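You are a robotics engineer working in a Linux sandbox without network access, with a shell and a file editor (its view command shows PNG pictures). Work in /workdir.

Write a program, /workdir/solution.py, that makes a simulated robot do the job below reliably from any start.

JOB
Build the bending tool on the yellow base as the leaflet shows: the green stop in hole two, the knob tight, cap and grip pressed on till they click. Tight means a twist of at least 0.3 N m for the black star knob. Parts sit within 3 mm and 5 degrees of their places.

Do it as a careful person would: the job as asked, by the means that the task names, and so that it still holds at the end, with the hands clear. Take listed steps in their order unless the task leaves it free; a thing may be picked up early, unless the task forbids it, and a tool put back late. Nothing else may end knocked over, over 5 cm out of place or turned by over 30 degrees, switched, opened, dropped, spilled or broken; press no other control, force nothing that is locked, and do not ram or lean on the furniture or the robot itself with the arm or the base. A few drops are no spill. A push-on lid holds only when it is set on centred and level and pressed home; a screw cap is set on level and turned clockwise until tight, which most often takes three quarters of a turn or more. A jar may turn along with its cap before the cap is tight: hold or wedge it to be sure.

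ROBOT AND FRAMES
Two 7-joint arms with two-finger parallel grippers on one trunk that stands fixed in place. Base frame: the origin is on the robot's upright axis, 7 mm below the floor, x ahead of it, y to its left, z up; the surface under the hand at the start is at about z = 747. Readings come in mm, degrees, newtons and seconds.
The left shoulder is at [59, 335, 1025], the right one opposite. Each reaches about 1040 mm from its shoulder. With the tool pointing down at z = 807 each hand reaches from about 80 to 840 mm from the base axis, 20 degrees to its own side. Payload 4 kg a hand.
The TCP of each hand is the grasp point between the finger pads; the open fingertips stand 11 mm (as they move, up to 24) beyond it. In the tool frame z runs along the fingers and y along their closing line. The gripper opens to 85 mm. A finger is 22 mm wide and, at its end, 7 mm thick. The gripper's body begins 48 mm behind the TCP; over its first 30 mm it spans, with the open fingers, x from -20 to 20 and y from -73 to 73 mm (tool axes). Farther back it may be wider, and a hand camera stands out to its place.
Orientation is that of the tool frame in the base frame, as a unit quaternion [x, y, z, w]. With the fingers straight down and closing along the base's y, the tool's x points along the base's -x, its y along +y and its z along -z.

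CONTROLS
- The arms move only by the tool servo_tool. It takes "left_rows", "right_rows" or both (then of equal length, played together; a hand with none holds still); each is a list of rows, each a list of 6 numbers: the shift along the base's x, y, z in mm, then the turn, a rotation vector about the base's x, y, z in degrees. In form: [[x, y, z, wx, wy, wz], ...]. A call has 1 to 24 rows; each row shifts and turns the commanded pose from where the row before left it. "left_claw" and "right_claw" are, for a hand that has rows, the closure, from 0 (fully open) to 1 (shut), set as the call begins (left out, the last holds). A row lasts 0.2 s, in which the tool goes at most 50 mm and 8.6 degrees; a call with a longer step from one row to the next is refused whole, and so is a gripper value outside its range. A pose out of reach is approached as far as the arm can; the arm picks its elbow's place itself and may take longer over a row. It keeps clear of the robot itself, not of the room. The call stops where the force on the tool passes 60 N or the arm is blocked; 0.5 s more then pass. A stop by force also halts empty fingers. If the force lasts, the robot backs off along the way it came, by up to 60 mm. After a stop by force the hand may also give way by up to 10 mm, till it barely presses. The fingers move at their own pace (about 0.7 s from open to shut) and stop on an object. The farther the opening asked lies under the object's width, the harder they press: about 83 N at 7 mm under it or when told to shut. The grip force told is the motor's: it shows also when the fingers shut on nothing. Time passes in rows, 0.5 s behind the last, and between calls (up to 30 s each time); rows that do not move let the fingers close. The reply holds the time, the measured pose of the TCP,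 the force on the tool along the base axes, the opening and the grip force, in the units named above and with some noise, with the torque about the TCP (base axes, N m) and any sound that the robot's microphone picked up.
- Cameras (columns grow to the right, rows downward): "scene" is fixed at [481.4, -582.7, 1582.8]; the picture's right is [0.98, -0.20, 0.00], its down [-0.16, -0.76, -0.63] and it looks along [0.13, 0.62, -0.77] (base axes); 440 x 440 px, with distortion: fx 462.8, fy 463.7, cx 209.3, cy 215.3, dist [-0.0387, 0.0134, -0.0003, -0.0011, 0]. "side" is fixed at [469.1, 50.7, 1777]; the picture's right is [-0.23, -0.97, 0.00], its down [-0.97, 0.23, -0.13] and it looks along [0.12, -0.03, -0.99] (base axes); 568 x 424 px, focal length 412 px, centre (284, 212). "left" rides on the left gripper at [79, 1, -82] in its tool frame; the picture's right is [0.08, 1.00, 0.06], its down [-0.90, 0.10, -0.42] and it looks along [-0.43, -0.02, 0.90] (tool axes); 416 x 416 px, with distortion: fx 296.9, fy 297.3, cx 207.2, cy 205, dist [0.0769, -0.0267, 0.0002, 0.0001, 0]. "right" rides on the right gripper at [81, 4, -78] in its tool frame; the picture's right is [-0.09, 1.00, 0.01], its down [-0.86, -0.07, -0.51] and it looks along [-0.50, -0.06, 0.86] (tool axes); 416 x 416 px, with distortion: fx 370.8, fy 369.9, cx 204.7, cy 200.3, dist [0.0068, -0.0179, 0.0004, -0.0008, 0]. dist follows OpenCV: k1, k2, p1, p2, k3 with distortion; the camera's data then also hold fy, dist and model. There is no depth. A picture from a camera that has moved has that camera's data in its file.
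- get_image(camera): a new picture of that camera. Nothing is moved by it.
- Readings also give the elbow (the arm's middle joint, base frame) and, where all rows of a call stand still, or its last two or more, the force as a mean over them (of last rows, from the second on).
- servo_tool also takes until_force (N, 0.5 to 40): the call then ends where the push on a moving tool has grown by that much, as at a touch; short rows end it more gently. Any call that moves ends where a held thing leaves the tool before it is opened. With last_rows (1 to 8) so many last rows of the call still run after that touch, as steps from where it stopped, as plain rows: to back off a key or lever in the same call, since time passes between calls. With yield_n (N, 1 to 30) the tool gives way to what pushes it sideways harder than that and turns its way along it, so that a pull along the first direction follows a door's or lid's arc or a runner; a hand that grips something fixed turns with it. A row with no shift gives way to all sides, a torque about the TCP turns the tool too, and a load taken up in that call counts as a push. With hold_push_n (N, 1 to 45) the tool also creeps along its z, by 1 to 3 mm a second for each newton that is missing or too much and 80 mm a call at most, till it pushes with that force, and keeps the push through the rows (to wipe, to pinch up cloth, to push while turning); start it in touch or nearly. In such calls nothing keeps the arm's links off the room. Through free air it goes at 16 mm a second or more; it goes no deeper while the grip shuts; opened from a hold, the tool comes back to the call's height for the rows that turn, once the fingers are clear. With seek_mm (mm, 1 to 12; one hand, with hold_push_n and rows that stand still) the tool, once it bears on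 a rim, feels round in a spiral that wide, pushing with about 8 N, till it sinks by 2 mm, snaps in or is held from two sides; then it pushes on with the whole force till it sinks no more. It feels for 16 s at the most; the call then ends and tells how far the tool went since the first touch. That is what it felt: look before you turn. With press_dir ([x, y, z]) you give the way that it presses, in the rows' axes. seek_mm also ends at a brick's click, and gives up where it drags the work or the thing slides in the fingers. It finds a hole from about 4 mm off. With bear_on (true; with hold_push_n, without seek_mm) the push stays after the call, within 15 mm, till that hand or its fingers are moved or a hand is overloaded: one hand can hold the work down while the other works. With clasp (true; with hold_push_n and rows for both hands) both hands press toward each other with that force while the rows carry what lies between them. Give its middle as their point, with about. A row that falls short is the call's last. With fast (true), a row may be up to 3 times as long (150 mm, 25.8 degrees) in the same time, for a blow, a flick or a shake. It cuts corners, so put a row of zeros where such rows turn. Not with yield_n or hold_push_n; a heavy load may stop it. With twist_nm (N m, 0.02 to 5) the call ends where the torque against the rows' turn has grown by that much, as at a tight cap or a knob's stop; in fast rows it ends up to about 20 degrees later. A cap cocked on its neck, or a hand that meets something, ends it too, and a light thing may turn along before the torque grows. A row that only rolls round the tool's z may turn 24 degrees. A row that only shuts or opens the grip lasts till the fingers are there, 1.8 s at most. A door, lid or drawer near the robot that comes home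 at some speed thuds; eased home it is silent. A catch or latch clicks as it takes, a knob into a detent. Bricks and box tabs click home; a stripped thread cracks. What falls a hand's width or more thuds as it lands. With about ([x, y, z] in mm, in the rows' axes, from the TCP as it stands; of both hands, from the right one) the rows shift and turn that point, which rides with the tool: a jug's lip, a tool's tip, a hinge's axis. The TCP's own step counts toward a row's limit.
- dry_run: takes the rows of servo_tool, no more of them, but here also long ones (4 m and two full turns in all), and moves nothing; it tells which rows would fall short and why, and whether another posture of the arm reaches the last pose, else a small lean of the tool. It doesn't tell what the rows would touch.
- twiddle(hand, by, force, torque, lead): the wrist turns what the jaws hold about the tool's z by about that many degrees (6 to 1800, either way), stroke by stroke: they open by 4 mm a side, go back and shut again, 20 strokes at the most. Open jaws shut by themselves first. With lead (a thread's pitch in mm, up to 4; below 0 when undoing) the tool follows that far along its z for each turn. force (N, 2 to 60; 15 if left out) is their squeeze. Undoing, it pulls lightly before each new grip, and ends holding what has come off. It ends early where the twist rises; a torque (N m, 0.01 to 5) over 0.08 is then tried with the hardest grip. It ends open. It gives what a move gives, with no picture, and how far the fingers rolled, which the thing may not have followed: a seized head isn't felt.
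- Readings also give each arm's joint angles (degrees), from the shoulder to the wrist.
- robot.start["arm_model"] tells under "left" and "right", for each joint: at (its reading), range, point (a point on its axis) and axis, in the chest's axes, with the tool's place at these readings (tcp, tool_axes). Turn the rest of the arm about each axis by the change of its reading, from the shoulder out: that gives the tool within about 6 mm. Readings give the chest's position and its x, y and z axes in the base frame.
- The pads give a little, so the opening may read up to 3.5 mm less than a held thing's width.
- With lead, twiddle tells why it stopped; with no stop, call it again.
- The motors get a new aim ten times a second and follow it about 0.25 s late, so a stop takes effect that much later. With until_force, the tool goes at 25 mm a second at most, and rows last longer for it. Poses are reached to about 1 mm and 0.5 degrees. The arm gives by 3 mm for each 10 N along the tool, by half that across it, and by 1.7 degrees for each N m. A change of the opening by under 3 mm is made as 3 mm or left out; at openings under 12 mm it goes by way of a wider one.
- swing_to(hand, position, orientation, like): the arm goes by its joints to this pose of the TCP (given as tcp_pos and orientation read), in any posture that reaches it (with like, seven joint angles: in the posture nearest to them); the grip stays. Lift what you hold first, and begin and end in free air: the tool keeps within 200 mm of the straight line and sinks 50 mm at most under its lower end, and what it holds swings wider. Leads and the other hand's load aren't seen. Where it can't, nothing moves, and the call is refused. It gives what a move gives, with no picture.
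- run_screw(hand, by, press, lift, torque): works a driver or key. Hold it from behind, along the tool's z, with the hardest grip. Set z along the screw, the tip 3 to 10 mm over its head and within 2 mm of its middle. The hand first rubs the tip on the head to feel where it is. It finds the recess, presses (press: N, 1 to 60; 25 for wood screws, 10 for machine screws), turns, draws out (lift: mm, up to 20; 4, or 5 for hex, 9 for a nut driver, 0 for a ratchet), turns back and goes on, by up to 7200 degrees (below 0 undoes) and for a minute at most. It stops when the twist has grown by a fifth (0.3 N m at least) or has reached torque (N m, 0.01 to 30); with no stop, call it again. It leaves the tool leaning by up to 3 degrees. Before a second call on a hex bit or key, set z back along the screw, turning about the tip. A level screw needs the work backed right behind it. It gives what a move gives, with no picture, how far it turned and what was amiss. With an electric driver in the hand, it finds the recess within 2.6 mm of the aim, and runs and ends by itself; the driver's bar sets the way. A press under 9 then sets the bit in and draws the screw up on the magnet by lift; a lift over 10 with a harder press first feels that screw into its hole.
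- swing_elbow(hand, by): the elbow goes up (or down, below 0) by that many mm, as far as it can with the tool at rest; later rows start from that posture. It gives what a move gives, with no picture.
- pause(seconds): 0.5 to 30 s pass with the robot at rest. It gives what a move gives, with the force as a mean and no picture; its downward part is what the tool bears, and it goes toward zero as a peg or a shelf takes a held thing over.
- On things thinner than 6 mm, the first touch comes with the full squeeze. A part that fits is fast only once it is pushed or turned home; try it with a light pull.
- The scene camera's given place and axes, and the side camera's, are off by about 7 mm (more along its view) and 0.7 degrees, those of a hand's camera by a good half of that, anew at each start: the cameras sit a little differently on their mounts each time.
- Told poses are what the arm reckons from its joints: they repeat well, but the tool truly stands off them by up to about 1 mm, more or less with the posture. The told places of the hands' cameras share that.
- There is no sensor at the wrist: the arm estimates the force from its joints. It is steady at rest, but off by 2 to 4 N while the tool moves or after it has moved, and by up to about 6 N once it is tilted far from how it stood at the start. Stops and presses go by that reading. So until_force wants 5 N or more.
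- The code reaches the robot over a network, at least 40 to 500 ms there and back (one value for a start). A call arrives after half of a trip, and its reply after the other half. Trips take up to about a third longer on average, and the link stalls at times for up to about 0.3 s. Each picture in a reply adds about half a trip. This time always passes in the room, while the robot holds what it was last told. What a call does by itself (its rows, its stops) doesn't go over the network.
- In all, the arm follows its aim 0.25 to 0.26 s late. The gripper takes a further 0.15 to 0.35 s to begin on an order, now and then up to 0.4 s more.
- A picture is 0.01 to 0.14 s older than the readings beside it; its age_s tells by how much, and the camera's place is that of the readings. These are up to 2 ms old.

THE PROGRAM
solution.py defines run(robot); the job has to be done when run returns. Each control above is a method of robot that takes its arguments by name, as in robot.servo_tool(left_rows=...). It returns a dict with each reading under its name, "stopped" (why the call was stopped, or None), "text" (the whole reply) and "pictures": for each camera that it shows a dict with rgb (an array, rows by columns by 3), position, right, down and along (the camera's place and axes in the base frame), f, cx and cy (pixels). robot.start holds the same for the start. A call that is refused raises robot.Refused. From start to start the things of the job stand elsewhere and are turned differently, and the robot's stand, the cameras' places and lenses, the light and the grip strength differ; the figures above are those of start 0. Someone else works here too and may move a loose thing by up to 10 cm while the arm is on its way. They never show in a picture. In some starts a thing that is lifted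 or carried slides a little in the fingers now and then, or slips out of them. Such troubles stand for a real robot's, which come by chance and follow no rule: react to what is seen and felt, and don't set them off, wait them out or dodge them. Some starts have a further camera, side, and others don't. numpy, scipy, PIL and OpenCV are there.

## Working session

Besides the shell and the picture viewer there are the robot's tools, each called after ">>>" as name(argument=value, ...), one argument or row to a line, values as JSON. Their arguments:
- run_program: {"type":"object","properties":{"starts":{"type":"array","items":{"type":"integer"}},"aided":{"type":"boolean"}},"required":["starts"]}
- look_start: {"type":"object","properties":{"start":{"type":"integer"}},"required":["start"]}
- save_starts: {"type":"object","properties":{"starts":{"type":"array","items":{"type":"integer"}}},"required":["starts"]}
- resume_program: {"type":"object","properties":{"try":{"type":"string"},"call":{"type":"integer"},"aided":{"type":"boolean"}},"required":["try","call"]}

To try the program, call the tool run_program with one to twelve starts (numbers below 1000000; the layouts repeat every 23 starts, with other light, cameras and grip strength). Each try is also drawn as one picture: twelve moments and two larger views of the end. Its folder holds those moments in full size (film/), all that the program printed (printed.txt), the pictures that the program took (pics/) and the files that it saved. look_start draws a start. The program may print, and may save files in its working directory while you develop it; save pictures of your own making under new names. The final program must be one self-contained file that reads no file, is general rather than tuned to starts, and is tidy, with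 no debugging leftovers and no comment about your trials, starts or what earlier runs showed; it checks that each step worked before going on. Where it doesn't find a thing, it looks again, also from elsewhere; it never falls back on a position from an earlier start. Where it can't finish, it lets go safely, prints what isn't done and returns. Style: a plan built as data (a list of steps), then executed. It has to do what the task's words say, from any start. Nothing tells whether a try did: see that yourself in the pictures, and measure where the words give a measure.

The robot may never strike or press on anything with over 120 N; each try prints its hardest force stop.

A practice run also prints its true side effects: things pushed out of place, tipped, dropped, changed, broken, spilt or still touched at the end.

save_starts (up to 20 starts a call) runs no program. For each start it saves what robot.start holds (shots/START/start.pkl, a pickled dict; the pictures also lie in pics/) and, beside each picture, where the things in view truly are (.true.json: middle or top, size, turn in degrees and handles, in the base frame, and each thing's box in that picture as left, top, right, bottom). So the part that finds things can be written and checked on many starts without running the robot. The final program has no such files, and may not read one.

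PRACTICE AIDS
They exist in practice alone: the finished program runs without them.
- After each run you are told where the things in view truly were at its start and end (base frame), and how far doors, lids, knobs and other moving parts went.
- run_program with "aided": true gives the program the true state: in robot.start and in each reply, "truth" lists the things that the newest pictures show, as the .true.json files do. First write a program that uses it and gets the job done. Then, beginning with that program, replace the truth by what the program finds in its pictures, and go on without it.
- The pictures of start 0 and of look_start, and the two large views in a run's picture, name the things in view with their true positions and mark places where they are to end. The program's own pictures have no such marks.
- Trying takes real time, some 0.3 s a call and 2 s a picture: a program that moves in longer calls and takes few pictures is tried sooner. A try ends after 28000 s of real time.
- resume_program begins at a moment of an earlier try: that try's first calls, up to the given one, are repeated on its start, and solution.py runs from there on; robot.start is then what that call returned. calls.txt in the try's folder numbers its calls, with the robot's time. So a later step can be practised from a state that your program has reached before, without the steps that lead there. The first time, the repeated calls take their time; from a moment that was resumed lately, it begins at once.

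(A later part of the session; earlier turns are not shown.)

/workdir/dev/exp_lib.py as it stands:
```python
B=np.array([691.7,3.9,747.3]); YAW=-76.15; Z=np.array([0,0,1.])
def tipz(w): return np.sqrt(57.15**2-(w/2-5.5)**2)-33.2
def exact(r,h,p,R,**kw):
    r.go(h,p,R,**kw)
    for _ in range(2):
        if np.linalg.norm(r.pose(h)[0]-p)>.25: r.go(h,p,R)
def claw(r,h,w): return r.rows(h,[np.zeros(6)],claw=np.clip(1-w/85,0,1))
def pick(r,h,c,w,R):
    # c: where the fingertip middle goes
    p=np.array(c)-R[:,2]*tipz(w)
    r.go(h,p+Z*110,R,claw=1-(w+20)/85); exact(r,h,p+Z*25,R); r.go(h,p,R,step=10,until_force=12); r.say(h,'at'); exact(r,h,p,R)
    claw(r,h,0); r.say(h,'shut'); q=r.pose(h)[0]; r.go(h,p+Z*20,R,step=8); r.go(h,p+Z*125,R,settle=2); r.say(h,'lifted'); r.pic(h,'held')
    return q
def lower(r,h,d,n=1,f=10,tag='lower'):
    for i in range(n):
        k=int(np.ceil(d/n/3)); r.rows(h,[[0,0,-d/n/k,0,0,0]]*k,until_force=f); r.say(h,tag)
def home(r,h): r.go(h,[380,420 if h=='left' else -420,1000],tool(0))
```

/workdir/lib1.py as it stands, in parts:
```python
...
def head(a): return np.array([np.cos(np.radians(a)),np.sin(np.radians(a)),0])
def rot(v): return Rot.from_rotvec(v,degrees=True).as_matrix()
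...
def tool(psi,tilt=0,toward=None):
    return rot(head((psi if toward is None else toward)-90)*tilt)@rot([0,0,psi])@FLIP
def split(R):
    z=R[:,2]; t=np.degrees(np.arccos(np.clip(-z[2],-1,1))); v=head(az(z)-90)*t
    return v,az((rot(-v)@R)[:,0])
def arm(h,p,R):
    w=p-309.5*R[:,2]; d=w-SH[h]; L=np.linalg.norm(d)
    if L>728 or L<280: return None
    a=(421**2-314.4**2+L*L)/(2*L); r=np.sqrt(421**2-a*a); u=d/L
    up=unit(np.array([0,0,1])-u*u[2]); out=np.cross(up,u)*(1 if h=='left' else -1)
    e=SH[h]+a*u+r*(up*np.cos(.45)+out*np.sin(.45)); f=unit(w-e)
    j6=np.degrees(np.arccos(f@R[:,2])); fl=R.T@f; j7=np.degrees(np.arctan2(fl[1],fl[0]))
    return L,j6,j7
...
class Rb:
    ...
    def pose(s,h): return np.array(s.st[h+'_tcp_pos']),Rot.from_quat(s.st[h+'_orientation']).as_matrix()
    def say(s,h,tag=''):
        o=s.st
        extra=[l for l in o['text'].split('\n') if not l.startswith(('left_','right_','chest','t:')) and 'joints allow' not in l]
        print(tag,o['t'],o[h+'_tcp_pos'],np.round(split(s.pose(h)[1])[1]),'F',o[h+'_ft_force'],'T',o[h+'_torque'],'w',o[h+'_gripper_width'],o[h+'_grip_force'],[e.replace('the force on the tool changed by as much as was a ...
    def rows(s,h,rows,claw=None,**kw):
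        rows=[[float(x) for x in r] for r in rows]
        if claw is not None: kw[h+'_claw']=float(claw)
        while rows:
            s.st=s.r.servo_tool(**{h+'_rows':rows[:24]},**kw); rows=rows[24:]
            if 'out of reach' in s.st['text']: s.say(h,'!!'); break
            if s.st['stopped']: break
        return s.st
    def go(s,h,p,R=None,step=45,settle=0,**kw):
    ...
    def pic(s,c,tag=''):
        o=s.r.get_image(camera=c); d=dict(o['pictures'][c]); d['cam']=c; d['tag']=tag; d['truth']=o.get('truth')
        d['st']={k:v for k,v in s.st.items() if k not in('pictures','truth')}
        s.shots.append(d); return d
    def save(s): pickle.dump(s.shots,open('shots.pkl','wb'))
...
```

>>> resume_program(
  try="009_start0",
  call=167,
  aided=true,
)

```text
start 0: the program ran to its end; ended at 397 s after 61 calls; force stops 0; side effects: bn knob is still touched; picture: runs/010_start0/film.png
truly, at the start (base frame, mm): bar stop middle [656.0, 155.0, 781.0], turned 162.0 degrees; thrust ring middle [707.0, 258.0, 759.0], turned -24.0 degrees; bending lever middle [536.0, -74.0, 772.0], turned 124.0 degrees; forming die middle [841.0, -236.0, 759.0], turned 95.0 degrees; thick washer middle [533.0, 235.0, 758.0], turned 81.0 degrees; roller pin middle [464.0, 133.0, 770.0], turned -91.0 degrees; steel roller middle [707.0, 120.0, 757.0], turned -69.0 degrees; black star knob middle [737.0, -292.0, 759.0], turned -63.0 degrees; pin cap middle [678.0, -232.0, 754.0], turned -154.0 degrees; lever grip middle [562.0, 111.0, 760.0], turned -66.0 degrees; pin holder middle [620.0, 247.0, 755.0], turned -82.0 degrees
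truly, at the end (base frame, mm): bar stop middle [656.0, 155.0, 781.0], turned 162.0 degrees; thrust ring middle [692.0, 4.0, 771.0], turned -57.0 degrees; bending lever middle [712.0, -77.0, 805.0], turned -76.0 degrees; forming die middle [692.0, 4.0, 809.0], turned 114.0 degrees; thick washer middle [692.0, 4.0, 824.0], turned 54.0 degrees; roller pin middle [464.0, 133.0, 770.0], turned -91.0 degrees; steel roller middle [707.0, 120.0, 757.0], turned -69.0 degrees; black star knob middle [692.0, 4.0, 839.0], turned -18.0 degrees; pin cap middle [678.0, -232.0, 754.0], turned -154.0 degrees; lever grip middle [562.0, 111.0, 760.0], turned -66.0 degrees; lever rest middle [836.0, 4.0, 756.0], turned -69.0 degrees; pin holder middle [620.0, 247.0, 755.0], turned -82.0 degrees; bending tool leaflet middle [981.0, 105.0, 879.0], turned -76.0 degrees; plain baluster middle [892.0, -334.0, 838.0], turned -24.0 degrees; twisted baluster middle [868.0, -387.0, 838.0], turned -24.0 degrees; bar stand middle [868.0, -387.0, 762.0], turned -24.0 degrees
turn 260.2 [691.4, 4.0, 866.1] -3.0 F [0.4, 0.9, 4.2] T [-0.32, 0.03, 0.02] w 37.7 79.3 []
turn 263.9 [691.9, 3.9, 865.7] -123.0 F [5.2, 3.5, 4.9] T [-0.32, 0.53, 0.1] w 37.7 79.7 []
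regrip 274.6 [691.3, 4.1, 865.9] 117.0 F [-1.3, 0.1, -0.7] T [-0.12, -0.1, -0.09] w 37.7 82.7 []
turn 278.4 [692.1, 3.9, 865.2] -3.0 F [-0.1, -0.3, 3.4] T [-0.17, 0.17, -0.18] w 37.7 83.0 []
turn 282.1 [691.2, 3.3, 865.0] -123.0 F [-0.8, -1.4, 4.1] T [-0.03, 0.07, 0.01] w 37.7 83.0 []
regrip 292.9 [692.0, 3.4, 865.1] 117.0 F [-0.3, -1.4, -1.2] T [0.07, -0.03, -0.01] w 37.2 83.3 []
turn 296.6 [691.4, 3.7, 864.6] -3.0 F [0.6, 0.8, 4.5] T [-0.16, 0.06, 0.06] w 37.2 82.4 []
turn 300.4 [691.9, 4.2, 864.0] -123.0 F [0.0, 0.5, 5.8] T [-0.21, -0.08, -0.01] w 37.2 82.1 []
regrip 311.2 [691.8, 3.0, 863.7] 117.0 F [-1.3, 0.1, 0.4] T [-0.13, -0.06, -0.04] w 37.7 82.7 []
turn 315.0 [690.8, 3.8, 863.3] -3.0 F [-4.5, -1.8, 5.6] T [0.08, -0.12, -0.14] w 37.7 82.4 []
turn 319.6 [691.9, 4.3, 862.9] -123.0 F [1.9, 2.0, 3.9] T [-0.08, -0.13, -0.11] w 37.7 82.8 []
regrip 331.7 [691.2, 4.0, 864.1] 117.0 F [-3.2, 0.4, 0.0] T [-0.04, -0.01, -0.1] w 37.7 79.2 []
turn 335.5 [692.0, 4.1, 863.7] -3.0 F [-1.9, 0.2, 5.3] T [-0.14, 0.08, -0.25] w 37.7 79.3 []
turn 340.0 [691.7, 3.5, 863.2] -123.0 F [-3.2, 0.1, 5.8] T [-0.23, -0.07, -0.07] w 37.7 79.4 []
regrip 351.4 [691.8, 3.7, 864.1] 117.0 F [-1.7, 0.1, 2.2] T [-0.03, -0.09, 0.0] w 37.2 79.8 []
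turn 355.1 [691.6, 4.2, 863.6] -3.0 F [-3.7, -1.0, 4.1] T [-0.08, 0.14, -0.08] w 37.2 79.9 []
turn 358.9 [692.0, 3.8, 862.9] -123.0 F [2.3, 1.0, 4.5] T [0.03, 0.05, -0.14] w 37.2 80.1 []
regrip 370.0 [691.3, 4.0, 862.8] 117.0 F [-0.1, 2.5, -0.1] T [-0.16, 0.06, -0.11] w 37.7 82.9 []
turn 373.8 [691.8, 4.1, 862.3] -3.0 F [-5.2, -3.2, 4.9] T [0.17, -0.12, 0.11] w 37.7 82.7 []
turn 377.5 [691.6, 3.7, 861.7] -123.0 F [-1.7, 0.3, 6.0] T [0.01, -0.19, -0.24] w 37.7 82.5 []
regrip 388.6 [691.3, 4.3, 861.9] 117.0 F [0.5, -0.1, -0.4] T [0.07, 0.13, -0.1] w 37.9 79.9 []
turn 392.4 [692.1, 4.0, 861.2] -3.0 F [5.4, 1.2, 4.3] T [-0.14, 0.31, -0.13] w 37.9 79.8 []
turn 395.3 [691.8, 3.3, 860.9] -79.0 F [-1.0, -0.1, 0.9] T [0.02, -0.57, -0.31] w 37.7 79.8 ['stopped in row 6 (right hand): the torque grew by the amount asked; the commanded pose is now the measured one']
pause 396.9 [691.8, 3.4, 860.9] -79.0 F [0.1, -0.9, -0.4] T [0.28, 0.5, -0.23] w 37.7 80.4 []
```

```bash
cd /workdir; cat lib1.py dev/exp_lib.py > solution.py; cat >> solution.py <<'E'
def run(robot):
    r=Rb(robot); h='right'
    for k in range(26):
        o=r.rows(h,[[0,0,0,0,0,-1]]*2); T=np.mean([robot.pause(seconds=.5)['right_torque'] for _ in range(4)],0)
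        print(round(split(r.pose(h)[1])[1],1),T.round(2),o['right_gripper_width'],[l for l in o['text'].split('\n') if 'sound' in l or 'heard' in l or 'stopped' in l])
        if abs(T[2])>2.5: break
    r.say(h)
E
tail -1 runs/010_start0/calls.txt
```

```text
228 397.1 s get_image
```

>>> resume_program(
  try="010_start0",
  call=228,
  aided=true,
)

```text
start 0: the program ran to its end; ended at 545 s after 131 calls; force stops 0; side effects: bn knob is still touched; picture: runs/011_start0/film.png
truly, at the start (base frame, mm): bar stop middle [656.0, 155.0, 781.0], turned 162.0 degrees; thrust ring middle [707.0, 258.0, 759.0], turned -24.0 degrees; bending lever middle [536.0, -74.0, 772.0], turned 124.0 degrees; forming die middle [841.0, -236.0, 759.0], turned 95.0 degrees; thick washer middle [533.0, 235.0, 758.0], turned 81.0 degrees; roller pin middle [464.0, 133.0, 770.0], turned -91.0 degrees; steel roller middle [707.0, 120.0, 757.0], turned -69.0 degrees; black star knob middle [737.0, -292.0, 759.0], turned -63.0 degrees; pin cap middle [678.0, -232.0, 754.0], turned -154.0 degrees; lever grip middle [562.0, 111.0, 760.0], turned -66.0 degrees; pin holder middle [620.0, 247.0, 755.0], turned -82.0 degrees
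truly, at the end (base frame, mm): bar stop middle [656.0, 155.0, 781.0], turned 162.0 degrees; thrust ring middle [692.0, 4.0, 771.0], turned -57.0 degrees; bending lever middle [712.0, -77.0, 805.0], turned -76.0 degrees; forming die middle [692.0, 4.0, 809.0], turned 114.0 degrees; thick washer middle [692.0, 4.0, 824.0], turned 53.0 degrees; roller pin middle [464.0, 133.0, 770.0], turned -91.0 degrees; steel roller middle [707.0, 120.0, 757.0], turned -69.0 degrees; black star knob middle [692.0, 4.0, 839.0], turned -60.0 degrees; pin cap middle [678.0, -232.0, 754.0], turned -154.0 degrees; lever grip middle [562.0, 111.0, 760.0], turned -66.0 degrees; lever rest middle [836.0, 4.0, 756.0], turned -69.0 degrees; pin holder middle [620.0, 247.0, 755.0], turned -82.0 degrees; bending tool leaflet middle [981.0, 105.0, 879.0], turned -76.0 degrees; plain baluster middle [892.0, -334.0, 838.0], turned -24.0 degrees; twisted baluster middle [868.0, -387.0, 838.0], turned -24.0 degrees; bar stand middle [868.0, -387.0, 762.0], turned -24.0 degrees
-79.1 [ 0.02 -0.16  0.17] 37.7 []
-81.1 [-0.03 -0.08  0.25] 37.9 []
-83.2 [-0.01 -0.41  0.34] 37.9 []
-85.2 [0.15 0.12 0.28] 37.9 []
-86.8 [-0.04 -0.43  0.5 ] 37.9 []
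-88.7 [0.04 0.32 0.34] 37.9 []
-90.6 [ 0.1  -0.03  0.4 ] 37.9 []
-92.5 [0.   0.26 0.47] 37.9 []
-94.4 [-0.18 -0.4   0.5 ] 37.9 []
-96.3 [-0.17 -0.16  0.51] 37.9 []
-98.3 [-0.25 -0.53  0.52] 37.9 []
-100.1 [-0.15 -0.33  0.68] 37.9 []
-102.1 [ 0.13 -0.06  0.76] 37.9 []
-104.0 [0.34 0.23 0.77] 37.9 []
-105.8 [-0.02 -0.06  0.8 ] 38.4 []
-107.7 [-0.11  0.01  0.83] 38.4 []
-109.7 [-0.33 -0.4   0.87] 38.4 []
-111.6 [-0.11 -0.26  0.92] 38.4 []
-113.5 [ 0.11 -0.17  0.72] 38.4 []
-115.5 [0.55 0.29 0.42] 38.4 []
-117.5 [-0.29 -0.39  0.98] 38.4 []
-119.5 [-0.56 -0.72  1.07] 38.8 []
-121.4 [ 0.06 -0.13  0.9 ] 38.8 []
-123.4 [-0.72 -0.82  1.27] 38.8 []
-125.5 [-0.11 -0.34  0.78] 39.2 []
-127.7 [-0.2  -0.04  0.85] 39.2 []
 540.1 [691.5, 3.5, 860.2] -128.0 F [-3.4, -2.2, -0.4] T [0.46, 0.4, 1.17] w 39.2 82.7 []
```

```bash
cd /workdir
cat lib1.py dev/exp_lib.py > solution.py; cat >> solution.py <<'E'
def run(robot):
    r=Rb(robot); h='right'; claw(r,h,60); r.go(h,r.pose(h)[0]+Z*50); home(r,h); h='left'
    S=B+head(YAW)*52
    for c,w,dz,seat,hov,f in (([463.9,133.1,747.3],12,20,36,58,8),([707.5,120.4,747.3],32,4,53,90,8),([678.2,-231.7,747.3],22,2.5,73.5,90,8)):
        if c[1]<0: home(r,h); h='right'
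        c=np.array(c); R=tool(-100 if w==32 else 0); r.go(h,c+Z*170,R); q=pick(r,h,c+Z*dz,w,R); off=R.T@(q-c); print('off',off)
        R=tool(YAW if h=='left' else YAW+180); p=S+Z*hov+R@off; r.go(h,np.r_[p[:2],915],R); exact(r,h,p,R); r.say(h,'hover'); r.pic(h,'hover')
        lower(r,h,hov-seat+3,3,f)
        if w==22:
            for i in range(8): r.rows(h,[[0,0,-1.5,0,0,0]]); r.say(h,'press')
            r.rows(h,[[0,0,3,0,0,0]]*4);r.say(h,'back')
        claw(r,h,w+14); r.go(h,np.r_[p[:2],915],R); r.pic(h,'after')
    R=tool(114,45); o=np.array([547.5,144.4,760.3]); a=head(-66); r.go(h,[540,0,920],R); q=pick(r,h,o+a*45-Z*5.5,26,R); P=np.c_[-Z,head(24),a]; off=P.T@(q-o); G=P.T@R; print('off',off)
    for spin in range(0,360,30): print(spin,arm(h,B+head(YAW)*175+Z*96+rot([0,0,spin])@off,rot([0,0,spin])@G))
    Sp=rot([0,0,20]); R=Sp@G; p=B+head(YAW)*175+Z*96+Sp@off; r.go(h,[600,-150,950],tool(140)); r.go(h,p+Z*30,R); exact(r,h,p,R); r.say(h,'hover'); r.pic(h,'hover'); print(r.st['right_joint angles'])
    r.save()
E
```

```text
(no output)
```

>>> resume_program(
  try="011_start0",
  call=288,
  aided=true,
)

```text
start 0: the program ran to its end; ended at 598 s after 105 calls; force stops 0; side effects: bn grip is still touched; picture: runs/012_start0/film.png
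truly, at the start (base frame, mm): bar stop middle [656.0, 155.0, 781.0], turned 162.0 degrees; thrust ring middle [707.0, 258.0, 759.0], turned -24.0 degrees; bending lever middle [536.0, -74.0, 772.0], turned 124.0 degrees; forming die middle [841.0, -236.0, 759.0], turned 95.0 degrees; thick washer middle [533.0, 235.0, 758.0], turned 81.0 degrees; roller pin middle [464.0, 133.0, 770.0], turned -91.0 degrees; steel roller middle [707.0, 120.0, 757.0], turned -69.0 degrees; black star knob middle [737.0, -292.0, 759.0], turned -63.0 degrees; pin cap middle [678.0, -232.0, 754.0], turned -154.0 degrees; lever grip middle [562.0, 111.0, 760.0], turned -66.0 degrees; pin holder middle [620.0, 247.0, 755.0], turned -82.0 degrees
truly, at the end (base frame, mm): bar stop middle [656.0, 155.0, 781.0], turned 162.0 degrees; bending lever middle [712.0, -77.0, 805.0], turned -76.0 degrees; forming die middle [692.0, 4.0, 809.0], turned 114.0 degrees; thick washer middle [692.0, 4.0, 824.0], turned 54.0 degrees; roller pin middle [581.0, -66.0, 756.0], turned 44.0 degrees; steel roller middle [694.0, 1.0, 861.0], turned -40.0 degrees; black star knob middle [692.0, 4.0, 839.0], turned -39.0 degrees; pin cap middle [704.0, -46.0, 803.0], turned -50.0 degrees; lever grip middle [734.0, -166.0, 879.0], turned -160.0 degrees; plain baluster middle [892.0, -334.0, 838.0], turned -24.0 degrees; lever rest middle [836.0, 4.0, 756.0], turned -69.0 degrees; twisted baluster middle [868.0, -387.0, 838.0], turned -24.0 degrees; bar stand middle [868.0, -387.0, 762.0], turned -24.0 degrees; plain baluster middle [845.0, -440.0, 838.0], turned -24.0 degrees; bending tool leaflet middle [981.0, 105.0, 879.0], turned -76.0 degrees; pin holder middle [620.0, 247.0, 755.0], turned -82.0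 degrees
[678.5, -232.1, 899.2] 0.0 F [-1.1, 0.6, -1.1] T [-0.06, -0.1, -0.08] w 22.0 82.8 []
off [  0.4  -0.2 -26.3]
hover 556.7 [703.8, -46.3, 863.6] 104.0 F [-2.1, -0.2, -0.3] T [-0.01, -0.14, -0.04] w 22.0 82.6 []
lower 558.1 [704.0, -46.5, 856.6] 104.0 F [-1.9, 0.7, -0.7] T [-0.2, -0.22, 0.07] w 22.0 82.2 []
lower 559.4 [704.3, -46.0, 850.5] 104.0 F [-1.7, 0.0, -0.2] T [-0.21, -0.21, 0.12] w 22.0 83.1 []
lower 560.8 [704.0, -46.2, 844.2] 104.0 F [-1.2, -0.4, 0.1] T [-0.13, -0.19, -0.13] w 22.0 82.6 []
press 561.6 [703.6, -46.3, 842.2] 104.0 F [-1.5, 0.3, -1.1] T [-0.21, -0.21, -0.08] w 22.0 82.2 []
press 562.5 [704.3, -46.4, 841.0] 104.0 F [-1.7, 0.4, -0.3] T [-0.17, -0.15, -0.11] w 22.0 82.4 []
press 563.3 [704.4, -46.3, 838.6] 104.0 F [-1.4, 0.6, -0.5] T [-0.12, -0.15, -0.01] w 22.0 83.2 []
press 564.9 [704.1, -46.2, 837.6] 104.0 F [-1.8, -0.7, 1.3] T [0.04, -0.2, -0.01] w 22.0 82.9 []
press 565.8 [704.3, -46.1, 837.4] 104.0 F [-1.5, -0.6, 2.8] T [0.03, -0.15, 0.01] w 22.0 82.6 []
press 566.6 [704.6, -46.4, 837.2] 104.0 F [-1.4, -0.8, 3.6] T [0.03, -0.12, 0.02] w 22.0 82.3 []
press 567.5 [704.6, -46.7, 837.1] 104.0 F [-1.1, -1.3, 5.9] T [0.09, -0.08, 0.01] w 22.0 82.5 []
press 568.3 [705.1, -46.8, 836.9] 104.0 F [-0.9, -1.9, 7.4] T [0.08, -0.02, 0.03] w 22.0 82.5 []
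back 569.8 [703.7, -45.5, 842.8] 104.0 F [-1.6, -0.6, -0.4] T [0.07, -0.26, -0.22] w 22.0 83.5 []
at 581.7 [572.2, 88.0, 771.8] 114.0 F [-1.6, -1.5, -1.1] T [0.24, -0.02, -0.14] w 46.3 0.0 []
shut 585.7 [573.2, 88.2, 771.8] 114.0 F [-2.0, -2.4, -1.9] T [0.42, -0.06, -0.25] w 18.3 83.0 []
lifted 588.6 [572.0, 88.2, 896.3] 114.0 F [-1.3, -2.4, -2.0] T [0.28, -0.03, -0.32] w 18.3 82.7 []
off [-11.5          0.61951892  61.79438645]
0 (np.float64(485.7032557661884), np.float64(36.56773075581121), np.float64(78.73500257867492))
30 (np.float64(488.0291994470907), np.float64(6.261266139255415), np.float64(136.1886006426577))
60 (np.float64(568.37367720716), np.float64(34.41138044634485), np.float64(-98.07943789664294))
90 (np.float64(683.9543643169173), np.float64(75.88602081709064), np.float64(-83.73824061276358))
120 None
150 None
180 None
210 None
240 None
270 None
300 (np.float64(677.7470390555151), np.float64(89.24031245298843), np.float64(68.47179717688763))
330 (np.float64(562.9040417988143), np.float64(63.32011311413651), np.float64(69.7061798375503))
hover 597.3 [722.7, -170.0, 904.5] -160.0 F [0.5, 0.6, 0.2] T [-0.29, -0.05, -0.12] w 26.0 82.9 []
[-22.9, 52.8, -57.5, 99.6, 105.3, 29.9, 105.0]
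```

```bash
cd /workdir && ls && ls runs && cat runs/012_start0/printed.txt
```

```text
basepos.py
dev
lib0.py
lib1.py
mont.py
pics
runs
shots
solution.py
src
start0
truth.py
003_start0
004_start0
005_start0
007_start0
008_start0
009_start0
010_start0
011_start0
012_start0
!! 467.4 [690.6, 3.0, 894.1] -102.0 F [-0.6, -0.6, 0.1] T [0.08, -0.09, -0.21] w 60.3 0.0 ['right hand out of reach, approached as far as the arm can: row 2 (row 2: joint 4 at its end (1 is at the shoulder); short by 17.0 mm and 0.0 degrees)']
at 481.1 [464.1, 133.6, 791.6] 0.0 F [0.7, 1.4, 0.3] T [-0.3, 0.2, 0.03] w 32.1 0.1 []
shut 485.4 [464.0, 133.4, 791.6] 0.0 F [-0.5, 0.1, -2.3] T [0.1, -0.02, 0.09] w 12.0 82.8 []
lifted 488.2 [463.6, 133.0, 915.2] -0.0 F [0.1, 0.1, -2.1] T [-0.11, 0.04, 0.07] w 12.0 82.8 []
off [  0.1  -0.3 -44.3]
!! 491.6 [673.6, -24.4, 914.5] -66.0 F [-0.1, 0.3, -1.8] T [0.01, 0.17, 0.03] w 12.0 82.6 ['left hand out of reach, approached as far as the arm can: row 9 (row 9: joint 4 at its end (1 is at the shoulder); short by 9.0 mm and 2.0 degrees)']
!! 493.0 [676.7, -26.2, 905.6] -68.0 F [-0.1, -0.3, -0.3] T [-0.06, 0.07, 0.08] w 12.0 83.0 ['left hand out of reach, approached as far as the arm can: row 1 (row 1: joint 4 at its end (1 is at the shoulder); short by 27.0 mm and 3.0 degrees)']
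!! 494.1 [679.7, -28.6, 895.6] -69.0 F [1.0, 0.0, -0.8] T [-0.05, 0.2, 0.0] w 12.0 82.7 ['left hand out of reach, approached as far as the arm can: row 1 (row 1: joint 4 at its end (1 is at the shoulder); short by 23.0 mm and 3.0 degrees)']
!! 495.3 [682.2, -30.6, 888.1] -70.0 F [-0.2, 0.4, -1.9] T [-0.17, 0.17, 0.01] w 12.0 82.8 ['left hand out of reach, approached as far as the arm can: row 1 (row 1: joint 4 at its end (1 is at the shoulder); short by 19.0 mm and 2.0 degrees)']
hover 495.3 [682.2, -30.6, 888.1] -70.0 F [-0.2, 0.4, -1.9] T [-0.17, 0.17, 0.01] w 12.0 82.8 ['left hand out of reach, approached as far as the arm can: row 1 (row 1: joint 4 at its end (1 is at the shoulder); short by 19.0 mm and 2.0 degrees)']
lower 496.7 [682.2, -30.9, 879.2] -70.0 F [0.7, 0.0, 0.2] T [0.09, 0.32, 0.07] w 12.0 82.7 []
lower 498.0 [682.4, -31.0, 875.1] -70.0 F [-0.7, -0.2, 3.3] T [0.11, 0.15, 0.11] w 12.0 82.4 []
lower 499.2 [682.7, -31.1, 862.8] -70.0 F [0.5, -2.3, -0.6] T [0.07, 0.04, 0.02] w 12.0 81.9 []
!! 501.7 [685.3, -33.2, 871.6] -72.0 F [0.5, -0.2, -0.6] T [0.0, 0.22, -0.05] w 26.0 0.0 ['left hand out of reach, approached as far as the arm can: row 1 (row 1: joint 4 at its end (1 is at the shoulder); short by 19.0 mm and 2.0 degrees)']
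at 509.4 [708.2, 120.3, 774.7] -100.0 F [-0.2, -1.1, 0.1] T [0.08, 0.08, -0.11] w 51.9 0.0 []
shut 513.5 [707.5, 119.7, 774.9] -100.0 F [0.4, -0.5, -0.5] T [-0.08, 0.18, -0.04] w 32.1 82.4 []
lifted 516.5 [707.6, 121.1, 899.9] -100.0 F [1.0, -0.9, -2.9] T [-0.01, 0.43, -0.08] w 32.1 83.1 []
off [  0.68936543  -0.12155372 -27.6       ]
!! 518.7 [705.3, 32.8, 906.9] -87.0 F [0.6, -0.2, -1.2] T [-0.02, 0.18, -0.08] w 32.1 83.1 ['left hand out of reach, approached as far as the arm can: row 3 (row 3: joint 4 at its end (1 is at the shoulder); short by 39.0 mm and 5.0 degrees)']
!! 520.3 [703.0, 16.0, 896.9] -85.0 F [0.4, 1.0, -2.0] T [-0.04, 0.35, 0.0] w 32.1 82.8 ['left hand out of reach, approached as far as the arm can: row 1 (row 1: joint 4 at its end (1 is at the shoulder); short by 11.0 mm and 1.0 degrees)']
!! 521.6 [701.3, 6.3, 890.9] -84.0 F [1.3, -0.2, -2.5] T [-0.07, 0.2, -0.11] w 32.1 83.3 ['left hand out of reach, approached as far as the arm can: row 1 (row 1: joint 4 at its end (1 is at the shoulder); short by 24.0 mm and 3.0 degrees)']
!! 522.9 [699.8, -0.9, 886.5] -82.0 F [0.3, 0.5, -1.6] T [-0.05, 0.24, -0.05] w 32.1 82.7 ['left hand out of reach, approached as far as the arm can: row 1 (row 1: joint 4 at its end (1 is at the shoulder); short by 21.0 mm and 3.0 degrees)']
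hover 522.9 [699.8, -0.9, 886.5] -82.0 F [0.3, 0.5, -1.6] T [-0.05, 0.24, -0.05] w 32.1 82.7 ['left hand out of reach, approached as far as the arm can: row 1 (row 1: joint 4 at its end (1 is at the shoulder); short by 21.0 mm and 3.0 degrees)']
lower 524.8 [700.0, -1.6, 879.7] -82.0 F [0.3, 1.8, 5.4] T [-0.31, 0.34, 0.0] w 32.1 82.8 []
lower 526.2 [700.1, -1.5, 879.7] -82.0 F [0.2, 0.4, -1.1] T [-0.09, 0.21, 0.0] w 32.1 82.9 ['stopped in row 4 (left hand): force']
lower 527.7 [699.7, -1.3, 879.7] -82.0 F [-0.1, 0.3, -1.8] T [-0.06, 0.25, 0.0] w 32.1 82.3 ['stopped in row 4 (left hand): force']
!! 530.5 [698.2, -8.5, 884.8] -81.0 F [1.6, -0.4, -0.1] T [-0.09, 0.36, -0.09] w 45.6 0.1 ['left hand out of reach, approached as far as the arm can: row 1 (row 1: joint 4 at its end (1 is at the shoulder); short by 21.0 mm and 2.0 degrees)']
at 544.0 [678.5, -232.5, 773.3] 0.0 F [-1.6, 0.3, 0.0] T [-0.13, -0.28, 0.07] w 42.4 0.0 []
shut 548.2 [678.6, -231.5, 773.6] -0.0 F [-1.3, 0.2, -0.2] T [-0.09, -0.16, -0.04] w 22.0 82.5 []
lifted 551.2 [678.5, -232.1, 899.2] 0.0 F [-1.1, 0.6, -1.1] T [-0.06, -0.1, -0.08] w 22.0 82.8 []
off [  0.4  -0.2 -26.3]
hover 556.7 [703.8, -46.3, 863.6] 104.0 F [-2.1, -0.2, -0.3] T [-0.01, -0.14, -0.04] w 22.0 82.6 []
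lower 558.1 [704.0, -46.5, 856.6] 104.0 F [-1.9, 0.7, -0.7] T [-0.2, -0.22, 0.07] w 22.0 82.2 []
lower 559.4 [704.3, -46.0, 850.5] 104.0 F [-1.7, 0.0, -0.2] T [-0.21, -0.21, 0.12] w 22.0 83.1 []
lower 560.8 [704.0, -46.2, 844.2] 104.0 F [-1.2, -0.4, 0.1] T [-0.13, -0.19, -0.13] w 22.0 82.6 []
press 561.6 [703.6, -46.3, 842.2] 104.0 F [-1.5, 0.3, -1.1] T [-0.21, -0.21, -0.08] w 22.0 82.2 []
press 562.5 [704.3, -46.4, 841.0] 104.0 F [-1.7, 0.4, -0.3] T [-0.17, -0.15, -0.11] w 22.0 82.4 []
press 563.3 [704.4, -46.3, 838.6] 104.0 F [-1.4, 0.6, -0.5] T [-0.12, -0.15, -0.01] w 22.0 83.2 []
press 564.9 [704.1, -46.2, 837.6] 104.0 F [-1.8, -0.7, 1.3] T [0.04, -0.2, -0.01] w 22.0 82.9 []
press 565.8 [704.3, -46.1, 837.4] 104.0 F [-1.5, -0.6, 2.8] T [0.03, -0.15, 0.01] w 22.0 82.6 []
press 566.6 [704.6, -46.4, 837.2] 104.0 F [-1.4, -0.8, 3.6] T [0.03, -0.12, 0.02] w 22.0 82.3 []
press 567.5 [704.6, -46.7, 837.1] 104.0 F [-1.1, -1.3, 5.9] T [0.09, -0.08, 0.01] w 22.0 82.5 []
press 568.3 [705.1, -46.8, 836.9] 104.0 F [-0.9, -1.9, 7.4] T [0.08, -0.02, 0.03] w 22.0 82.5 []
back 569.8 [703.7, -45.5, 842.8] 104.0 F [-1.6, -0.6, -0.4] T [0.07, -0.26, -0.22] w 22.0 83.5 []
at 581.7 [572.2, 88.0, 771.8] 114.0 F [-1.6, -1.5, -1.1] T [0.24, -0.02, -0.14] w 46.3 0.0 []
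shut 585.7 [573.2, 88.2, 771.8] 114.0 F [-2.0, -2.4, -1.9] T [0.42, -0.06, -0.25] w 18.3 83.0 []
lifted 588.6 [572.0, 88.2, 896.3] 114.0 F [-1.3, -2.4, -2.0] T [0.28, -0.03, -0.32] w 18.3 82.7 []
off [-11.5          0.61951892  61.79438645]
0 (np.float64(485.7032557661884), np.float64(36.56773075581121), np.float64(78.73500257867492))
30 (np.float64(488.0291994470907), np.float64(6.261266139255415), np.float64(136.1886006426577))
60 (np.float64(568.37367720716), np.float64(34.41138044634485), np.float64(-98.07943789664294))
90 (np.float64(683.9543643169173), np.float64(75.88602081709064), np.float64(-83.73824061276358))
120 None
150 None
180 None
210 None
240 None
270 None
300 (np.float64(677.7470390555151), np.float64(89.24031245298843), np.float64(68.47179717688763))
330 (np.float64(562.9040417988143), np.float64(63.32011311413651), np.float64(69.7061798375503))
hover 597.3 [722.7, -170.0, 904.5] -160.0 F [0.5, 0.6, 0.2] T [-0.29, -0.05, -0.12] w 26.0 82.9 []
[-22.9, 52.8, -57.5, 99.6, 105.3, 29.9, 105.0]
```

```bash
cd /workdir && cat lib1.py dev/exp_lib.py && sed -n '/^def run/,$p' solution.py
```

```text
import numpy as np, cv2, pickle
from scipy.spatial.transform import Rotation as Rot
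SH={'left':np.array([59.,335,1025]),'right':np.array([59.,-335,1025])}
FLIP=np.diag([1.,-1,-1])
def wrap(a): return (a+180)%360-180
def unit(v): return np.asarray(v,float)/np.linalg.norm(v)
def head(a): return np.array([np.cos(np.radians(a)),np.sin(np.radians(a)),0])
def rot(v): return Rot.from_rotvec(v,degrees=True).as_matrix()
def rvec(R): return Rot.from_matrix(R).as_rotvec(degrees=True)
def az(v): return np.degrees(np.arctan2(v[1],v[0]))
def tool(psi,tilt=0,toward=None):
    return rot(head((psi if toward is None else toward)-90)*tilt)@rot([0,0,psi])@FLIP
def split(R):
    z=R[:,2]; t=np.degrees(np.arccos(np.clip(-z[2],-1,1))); v=head(az(z)-90)*t
    return v,az((rot(-v)@R)[:,0])
def arm(h,p,R):
    w=p-309.5*R[:,2]; d=w-SH[h]; L=np.linalg.norm(d)
    if L>728 or L<280: return None
    a=(421**2-314.4**2+L*L)/(2*L); r=np.sqrt(421**2-a*a); u=d/L
    up=unit(np.array([0,0,1])-u*u[2]); out=np.cross(up,u)*(1 if h=='left' else -1)
    e=SH[h]+a*u+r*(up*np.cos(.45)+out*np.sin(.45)); f=unit(w-e)
    j6=np.degrees(np.arccos(f@R[:,2])); fl=R.T@f; j7=np.degrees(np.arctan2(fl[1],fl[0]))
    return L,j6,j7
def reach(h,p,R):
    a=arm(h,p,R)
    return a is not None and 15<a[1]<112 and abs(a[2])<160
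class Rb:
    def __init__(s,robot):
        s.r=robot; s.st=robot.start; s.n=0; s.cam={}; s.shots=[]
        for h in SH:
            pic=robot.start['pictures'].get(h) or robot.get_image(camera=h)['pictures'][h]; p,R=s.pose(h)
            s.cam[h]=(R.T@(pic['position']-p),R.T@np.c_[pic['right'],pic['down'],pic['along']])
    def pose(s,h): return np.array(s.st[h+'_tcp_pos']),Rot.from_quat(s.st[h+'_orientation']).as_matrix()
    def say(s,h,tag=''):
        o=s.st
        extra=[l for l in o['text'].split('\n') if not l.startswith(('left_','right_','chest','t:')) and 'joints allow' not in l]
        print(tag,o['t'],o[h+'_tcp_pos'],np.round(split(s.pose(h)[1])[1]),'F',o[h+'_ft_force'],'T',o[h+'_torque'],'w',o[h+'_gripper_width'],o[h+'_grip_force'],[e.replace('the force on the tool changed by as much as was asked; the commanded pose now lies on the row\'s line, as far along as the tool got','force') for e in extra])
    def rows(s,h,rows,claw=None,**kw):
        rows=[[float(x) for x in r] for r in rows]
        if claw is not None: kw[h+'_claw']=float(claw)
        while rows:
            s.st=s.r.servo_tool(**{h+'_rows':rows[:24]},**kw); rows=rows[24:]
            if 'out of reach' in s.st['text']: s.say(h,'!!'); break
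            if s.st['stopped']: break
        return s.st
    def go(s,h,p,R=None,step=45,settle=0,**kw):
        p=np.array(p,float); p0,R0=s.pose(h)
        if R is None: R=R0
        v0,a0=split(R0); v1,a1=split(R)
        k=12*(1 if h=='right' else -1)
        b0=az(p0-309*R0[:,2]-SH[h])+k; b1=az(p-309*R[:,2]-SH[h])+k
        a0=b0+wrap(a0-b0); a1=b1+wrap(a1-b1)
        n=int(max(1,np.ceil(np.linalg.norm(p-p0)/step),np.ceil((np.linalg.norm(v1-v0)*.5+np.hypot(np.linalg.norm(v1-v0),a1-a0))/8.4)))
        Rs=[rot(v0+(v1-v0)*i/n)@rot([0,0,a0+(a1-a0)*i/n])@FLIP for i in range(n+1)]
        return s.rows(h,[np.r_[(p-p0)/n,rvec(Rs[i+1]@Rs[i].T)] for i in range(n)]+[np.zeros(6)]*settle,**kw)
    def pic(s,c,tag=''):
        o=s.r.get_image(camera=c); d=dict(o['pictures'][c]); d['cam']=c; d['tag']=tag; d['truth']=o.get('truth')
        d['st']={k:v for k,v in s.st.items() if k not in('pictures','truth')}
        s.shots.append(d); return d
    def save(s): pickle.dump(s.shots,open('shots.pkl','wb'))
    def view(s,h,target,dist,frm,elev,zmin,tag='',psi0=0):
        c,C=s.cam[h]; a=unit(C@[0,-.12,1]); best=None
        want=-(head(frm)*np.cos(np.radians(elev))+[0,0,np.sin(np.radians(elev))])
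        R0=Rot.align_vectors([want],[a])[0].as_matrix()
        for roll in range(0,360,10):
            R=rot(want*roll)@R0
            for d in np.arange(dist,dist+200,10):
                p=np.array(target)-want*d-R@c
                low=min((p+R@q)[2] for q in [[0,55,15],[0,-55,15],[115,0,-75],[0,70,-50],[0,-70,-50],[0,0,-310]])
                if low>zmin and reach(h,p,R):
                    cost=d+np.linalg.norm(split(R)[0])*.5
                    if best is None or cost<best[0]: best=(cost,p,R)
                    break
        if best is None: print('no view',tag); return
        _,p,R=best; p0,R0=s.pose(h)
        s.go(h,p0+[0,0,20]); s.go(h,p+[0,0,20],R); s.go(h,p,R,settle=2)
        return s.pic(h,tag)
B=np.array([691.7,3.9,747.3]); YAW=-76.15; Z=np.array([0,0,1.])
def tipz(w): return np.sqrt(57.15**2-(w/2-5.5)**2)-33.2
def exact(r,h,p,R,**kw):
    r.go(h,p,R,**kw)
    for _ in range(2):
        if np.linalg.norm(r.pose(h)[0]-p)>.25: r.go(h,p,R)
def claw(r,h,w): return r.rows(h,[np.zeros(6)],claw=np.clip(1-w/85,0,1))
def pick(r,h,c,w,R):
    # c: where the fingertip middle goes
    p=np.array(c)-R[:,2]*tipz(w)
    r.go(h,p+Z*110,R,claw=1-(w+20)/85); exact(r,h,p+Z*25,R); r.go(h,p,R,step=10,until_force=12); r.say(h,'at'); exact(r,h,p,R)
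    claw(r,h,0); r.say(h,'shut'); q=r.pose(h)[0]; r.go(h,p+Z*20,R,step=8); r.go(h,p+Z*125,R,settle=2); r.say(h,'lifted'); r.pic(h,'held')
    return q
def lower(r,h,d,n=1,f=10,tag='lower'):
    for i in range(n):
        k=int(np.ceil(d/n/3)); r.rows(h,[[0,0,-d/n/k,0,0,0]]*k,until_force=f); r.say(h,tag)
def home(r,h): r.go(h,[380,420 if h=='left' else -420,1000],tool(0))
def run(robot):
    r=Rb(robot); h='right'; claw(r,h,60); r.go(h,r.pose(h)[0]+Z*50); home(r,h); h='left'
    S=B+head(YAW)*52
    for c,w,dz,seat,hov,f in (([463.9,133.1,747.3],12,20,36,58,8),([707.5,120.4,747.3],32,4,53,90,8),([678.2,-231.7,747.3],22,2.5,73.5,90,8)):
        if c[1]<0: home(r,h); h='right'
        c=np.array(c); R=tool(-100 if w==32 else 0); r.go(h,c+Z*170,R); q=pick(r,h,c+Z*dz,w,R); off=R.T@(q-c); print('off',off)
        R=tool(YAW if h=='left' else YAW+180); p=S+Z*hov+R@off; r.go(h,np.r_[p[:2],915],R); exact(r,h,p,R); r.say(h,'hover'); r.pic(h,'hover')
        lower(r,h,hov-seat+3,3,f)
        if w==22:
            for i in range(8): r.rows(h,[[0,0,-1.5,0,0,0]]); r.say(h,'press')
            r.rows(h,[[0,0,3,0,0,0]]*4);r.say(h,'back')
        claw(r,h,w+14); r.go(h,np.r_[p[:2],915],R); r.pic(h,'after')
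    R=tool(114,45); o=np.array([547.5,144.4,760.3]); a=head(-66); r.go(h,[540,0,920],R); q=pick(r,h,o+a*45-Z*5.5,26,R); P=np.c_[-Z,head(24),a]; off=P.T@(q-o); G=P.T@R; print('off',off)
    for spin in range(0,360,30): print(spin,arm(h,B+head(YAW)*175+Z*96+rot([0,0,spin])@off,rot([0,0,spin])@G))
    Sp=rot([0,0,20]); R=Sp@G; p=B+head(YAW)*175+Z*96+Sp@off; r.go(h,[600,-150,950],tool(140)); r.go(h,p+Z*30,R); exact(r,h,p,R); r.say(h,'hover'); r.pic(h,'hover'); print(r.st['right_joint angles'])
    r.save()
```

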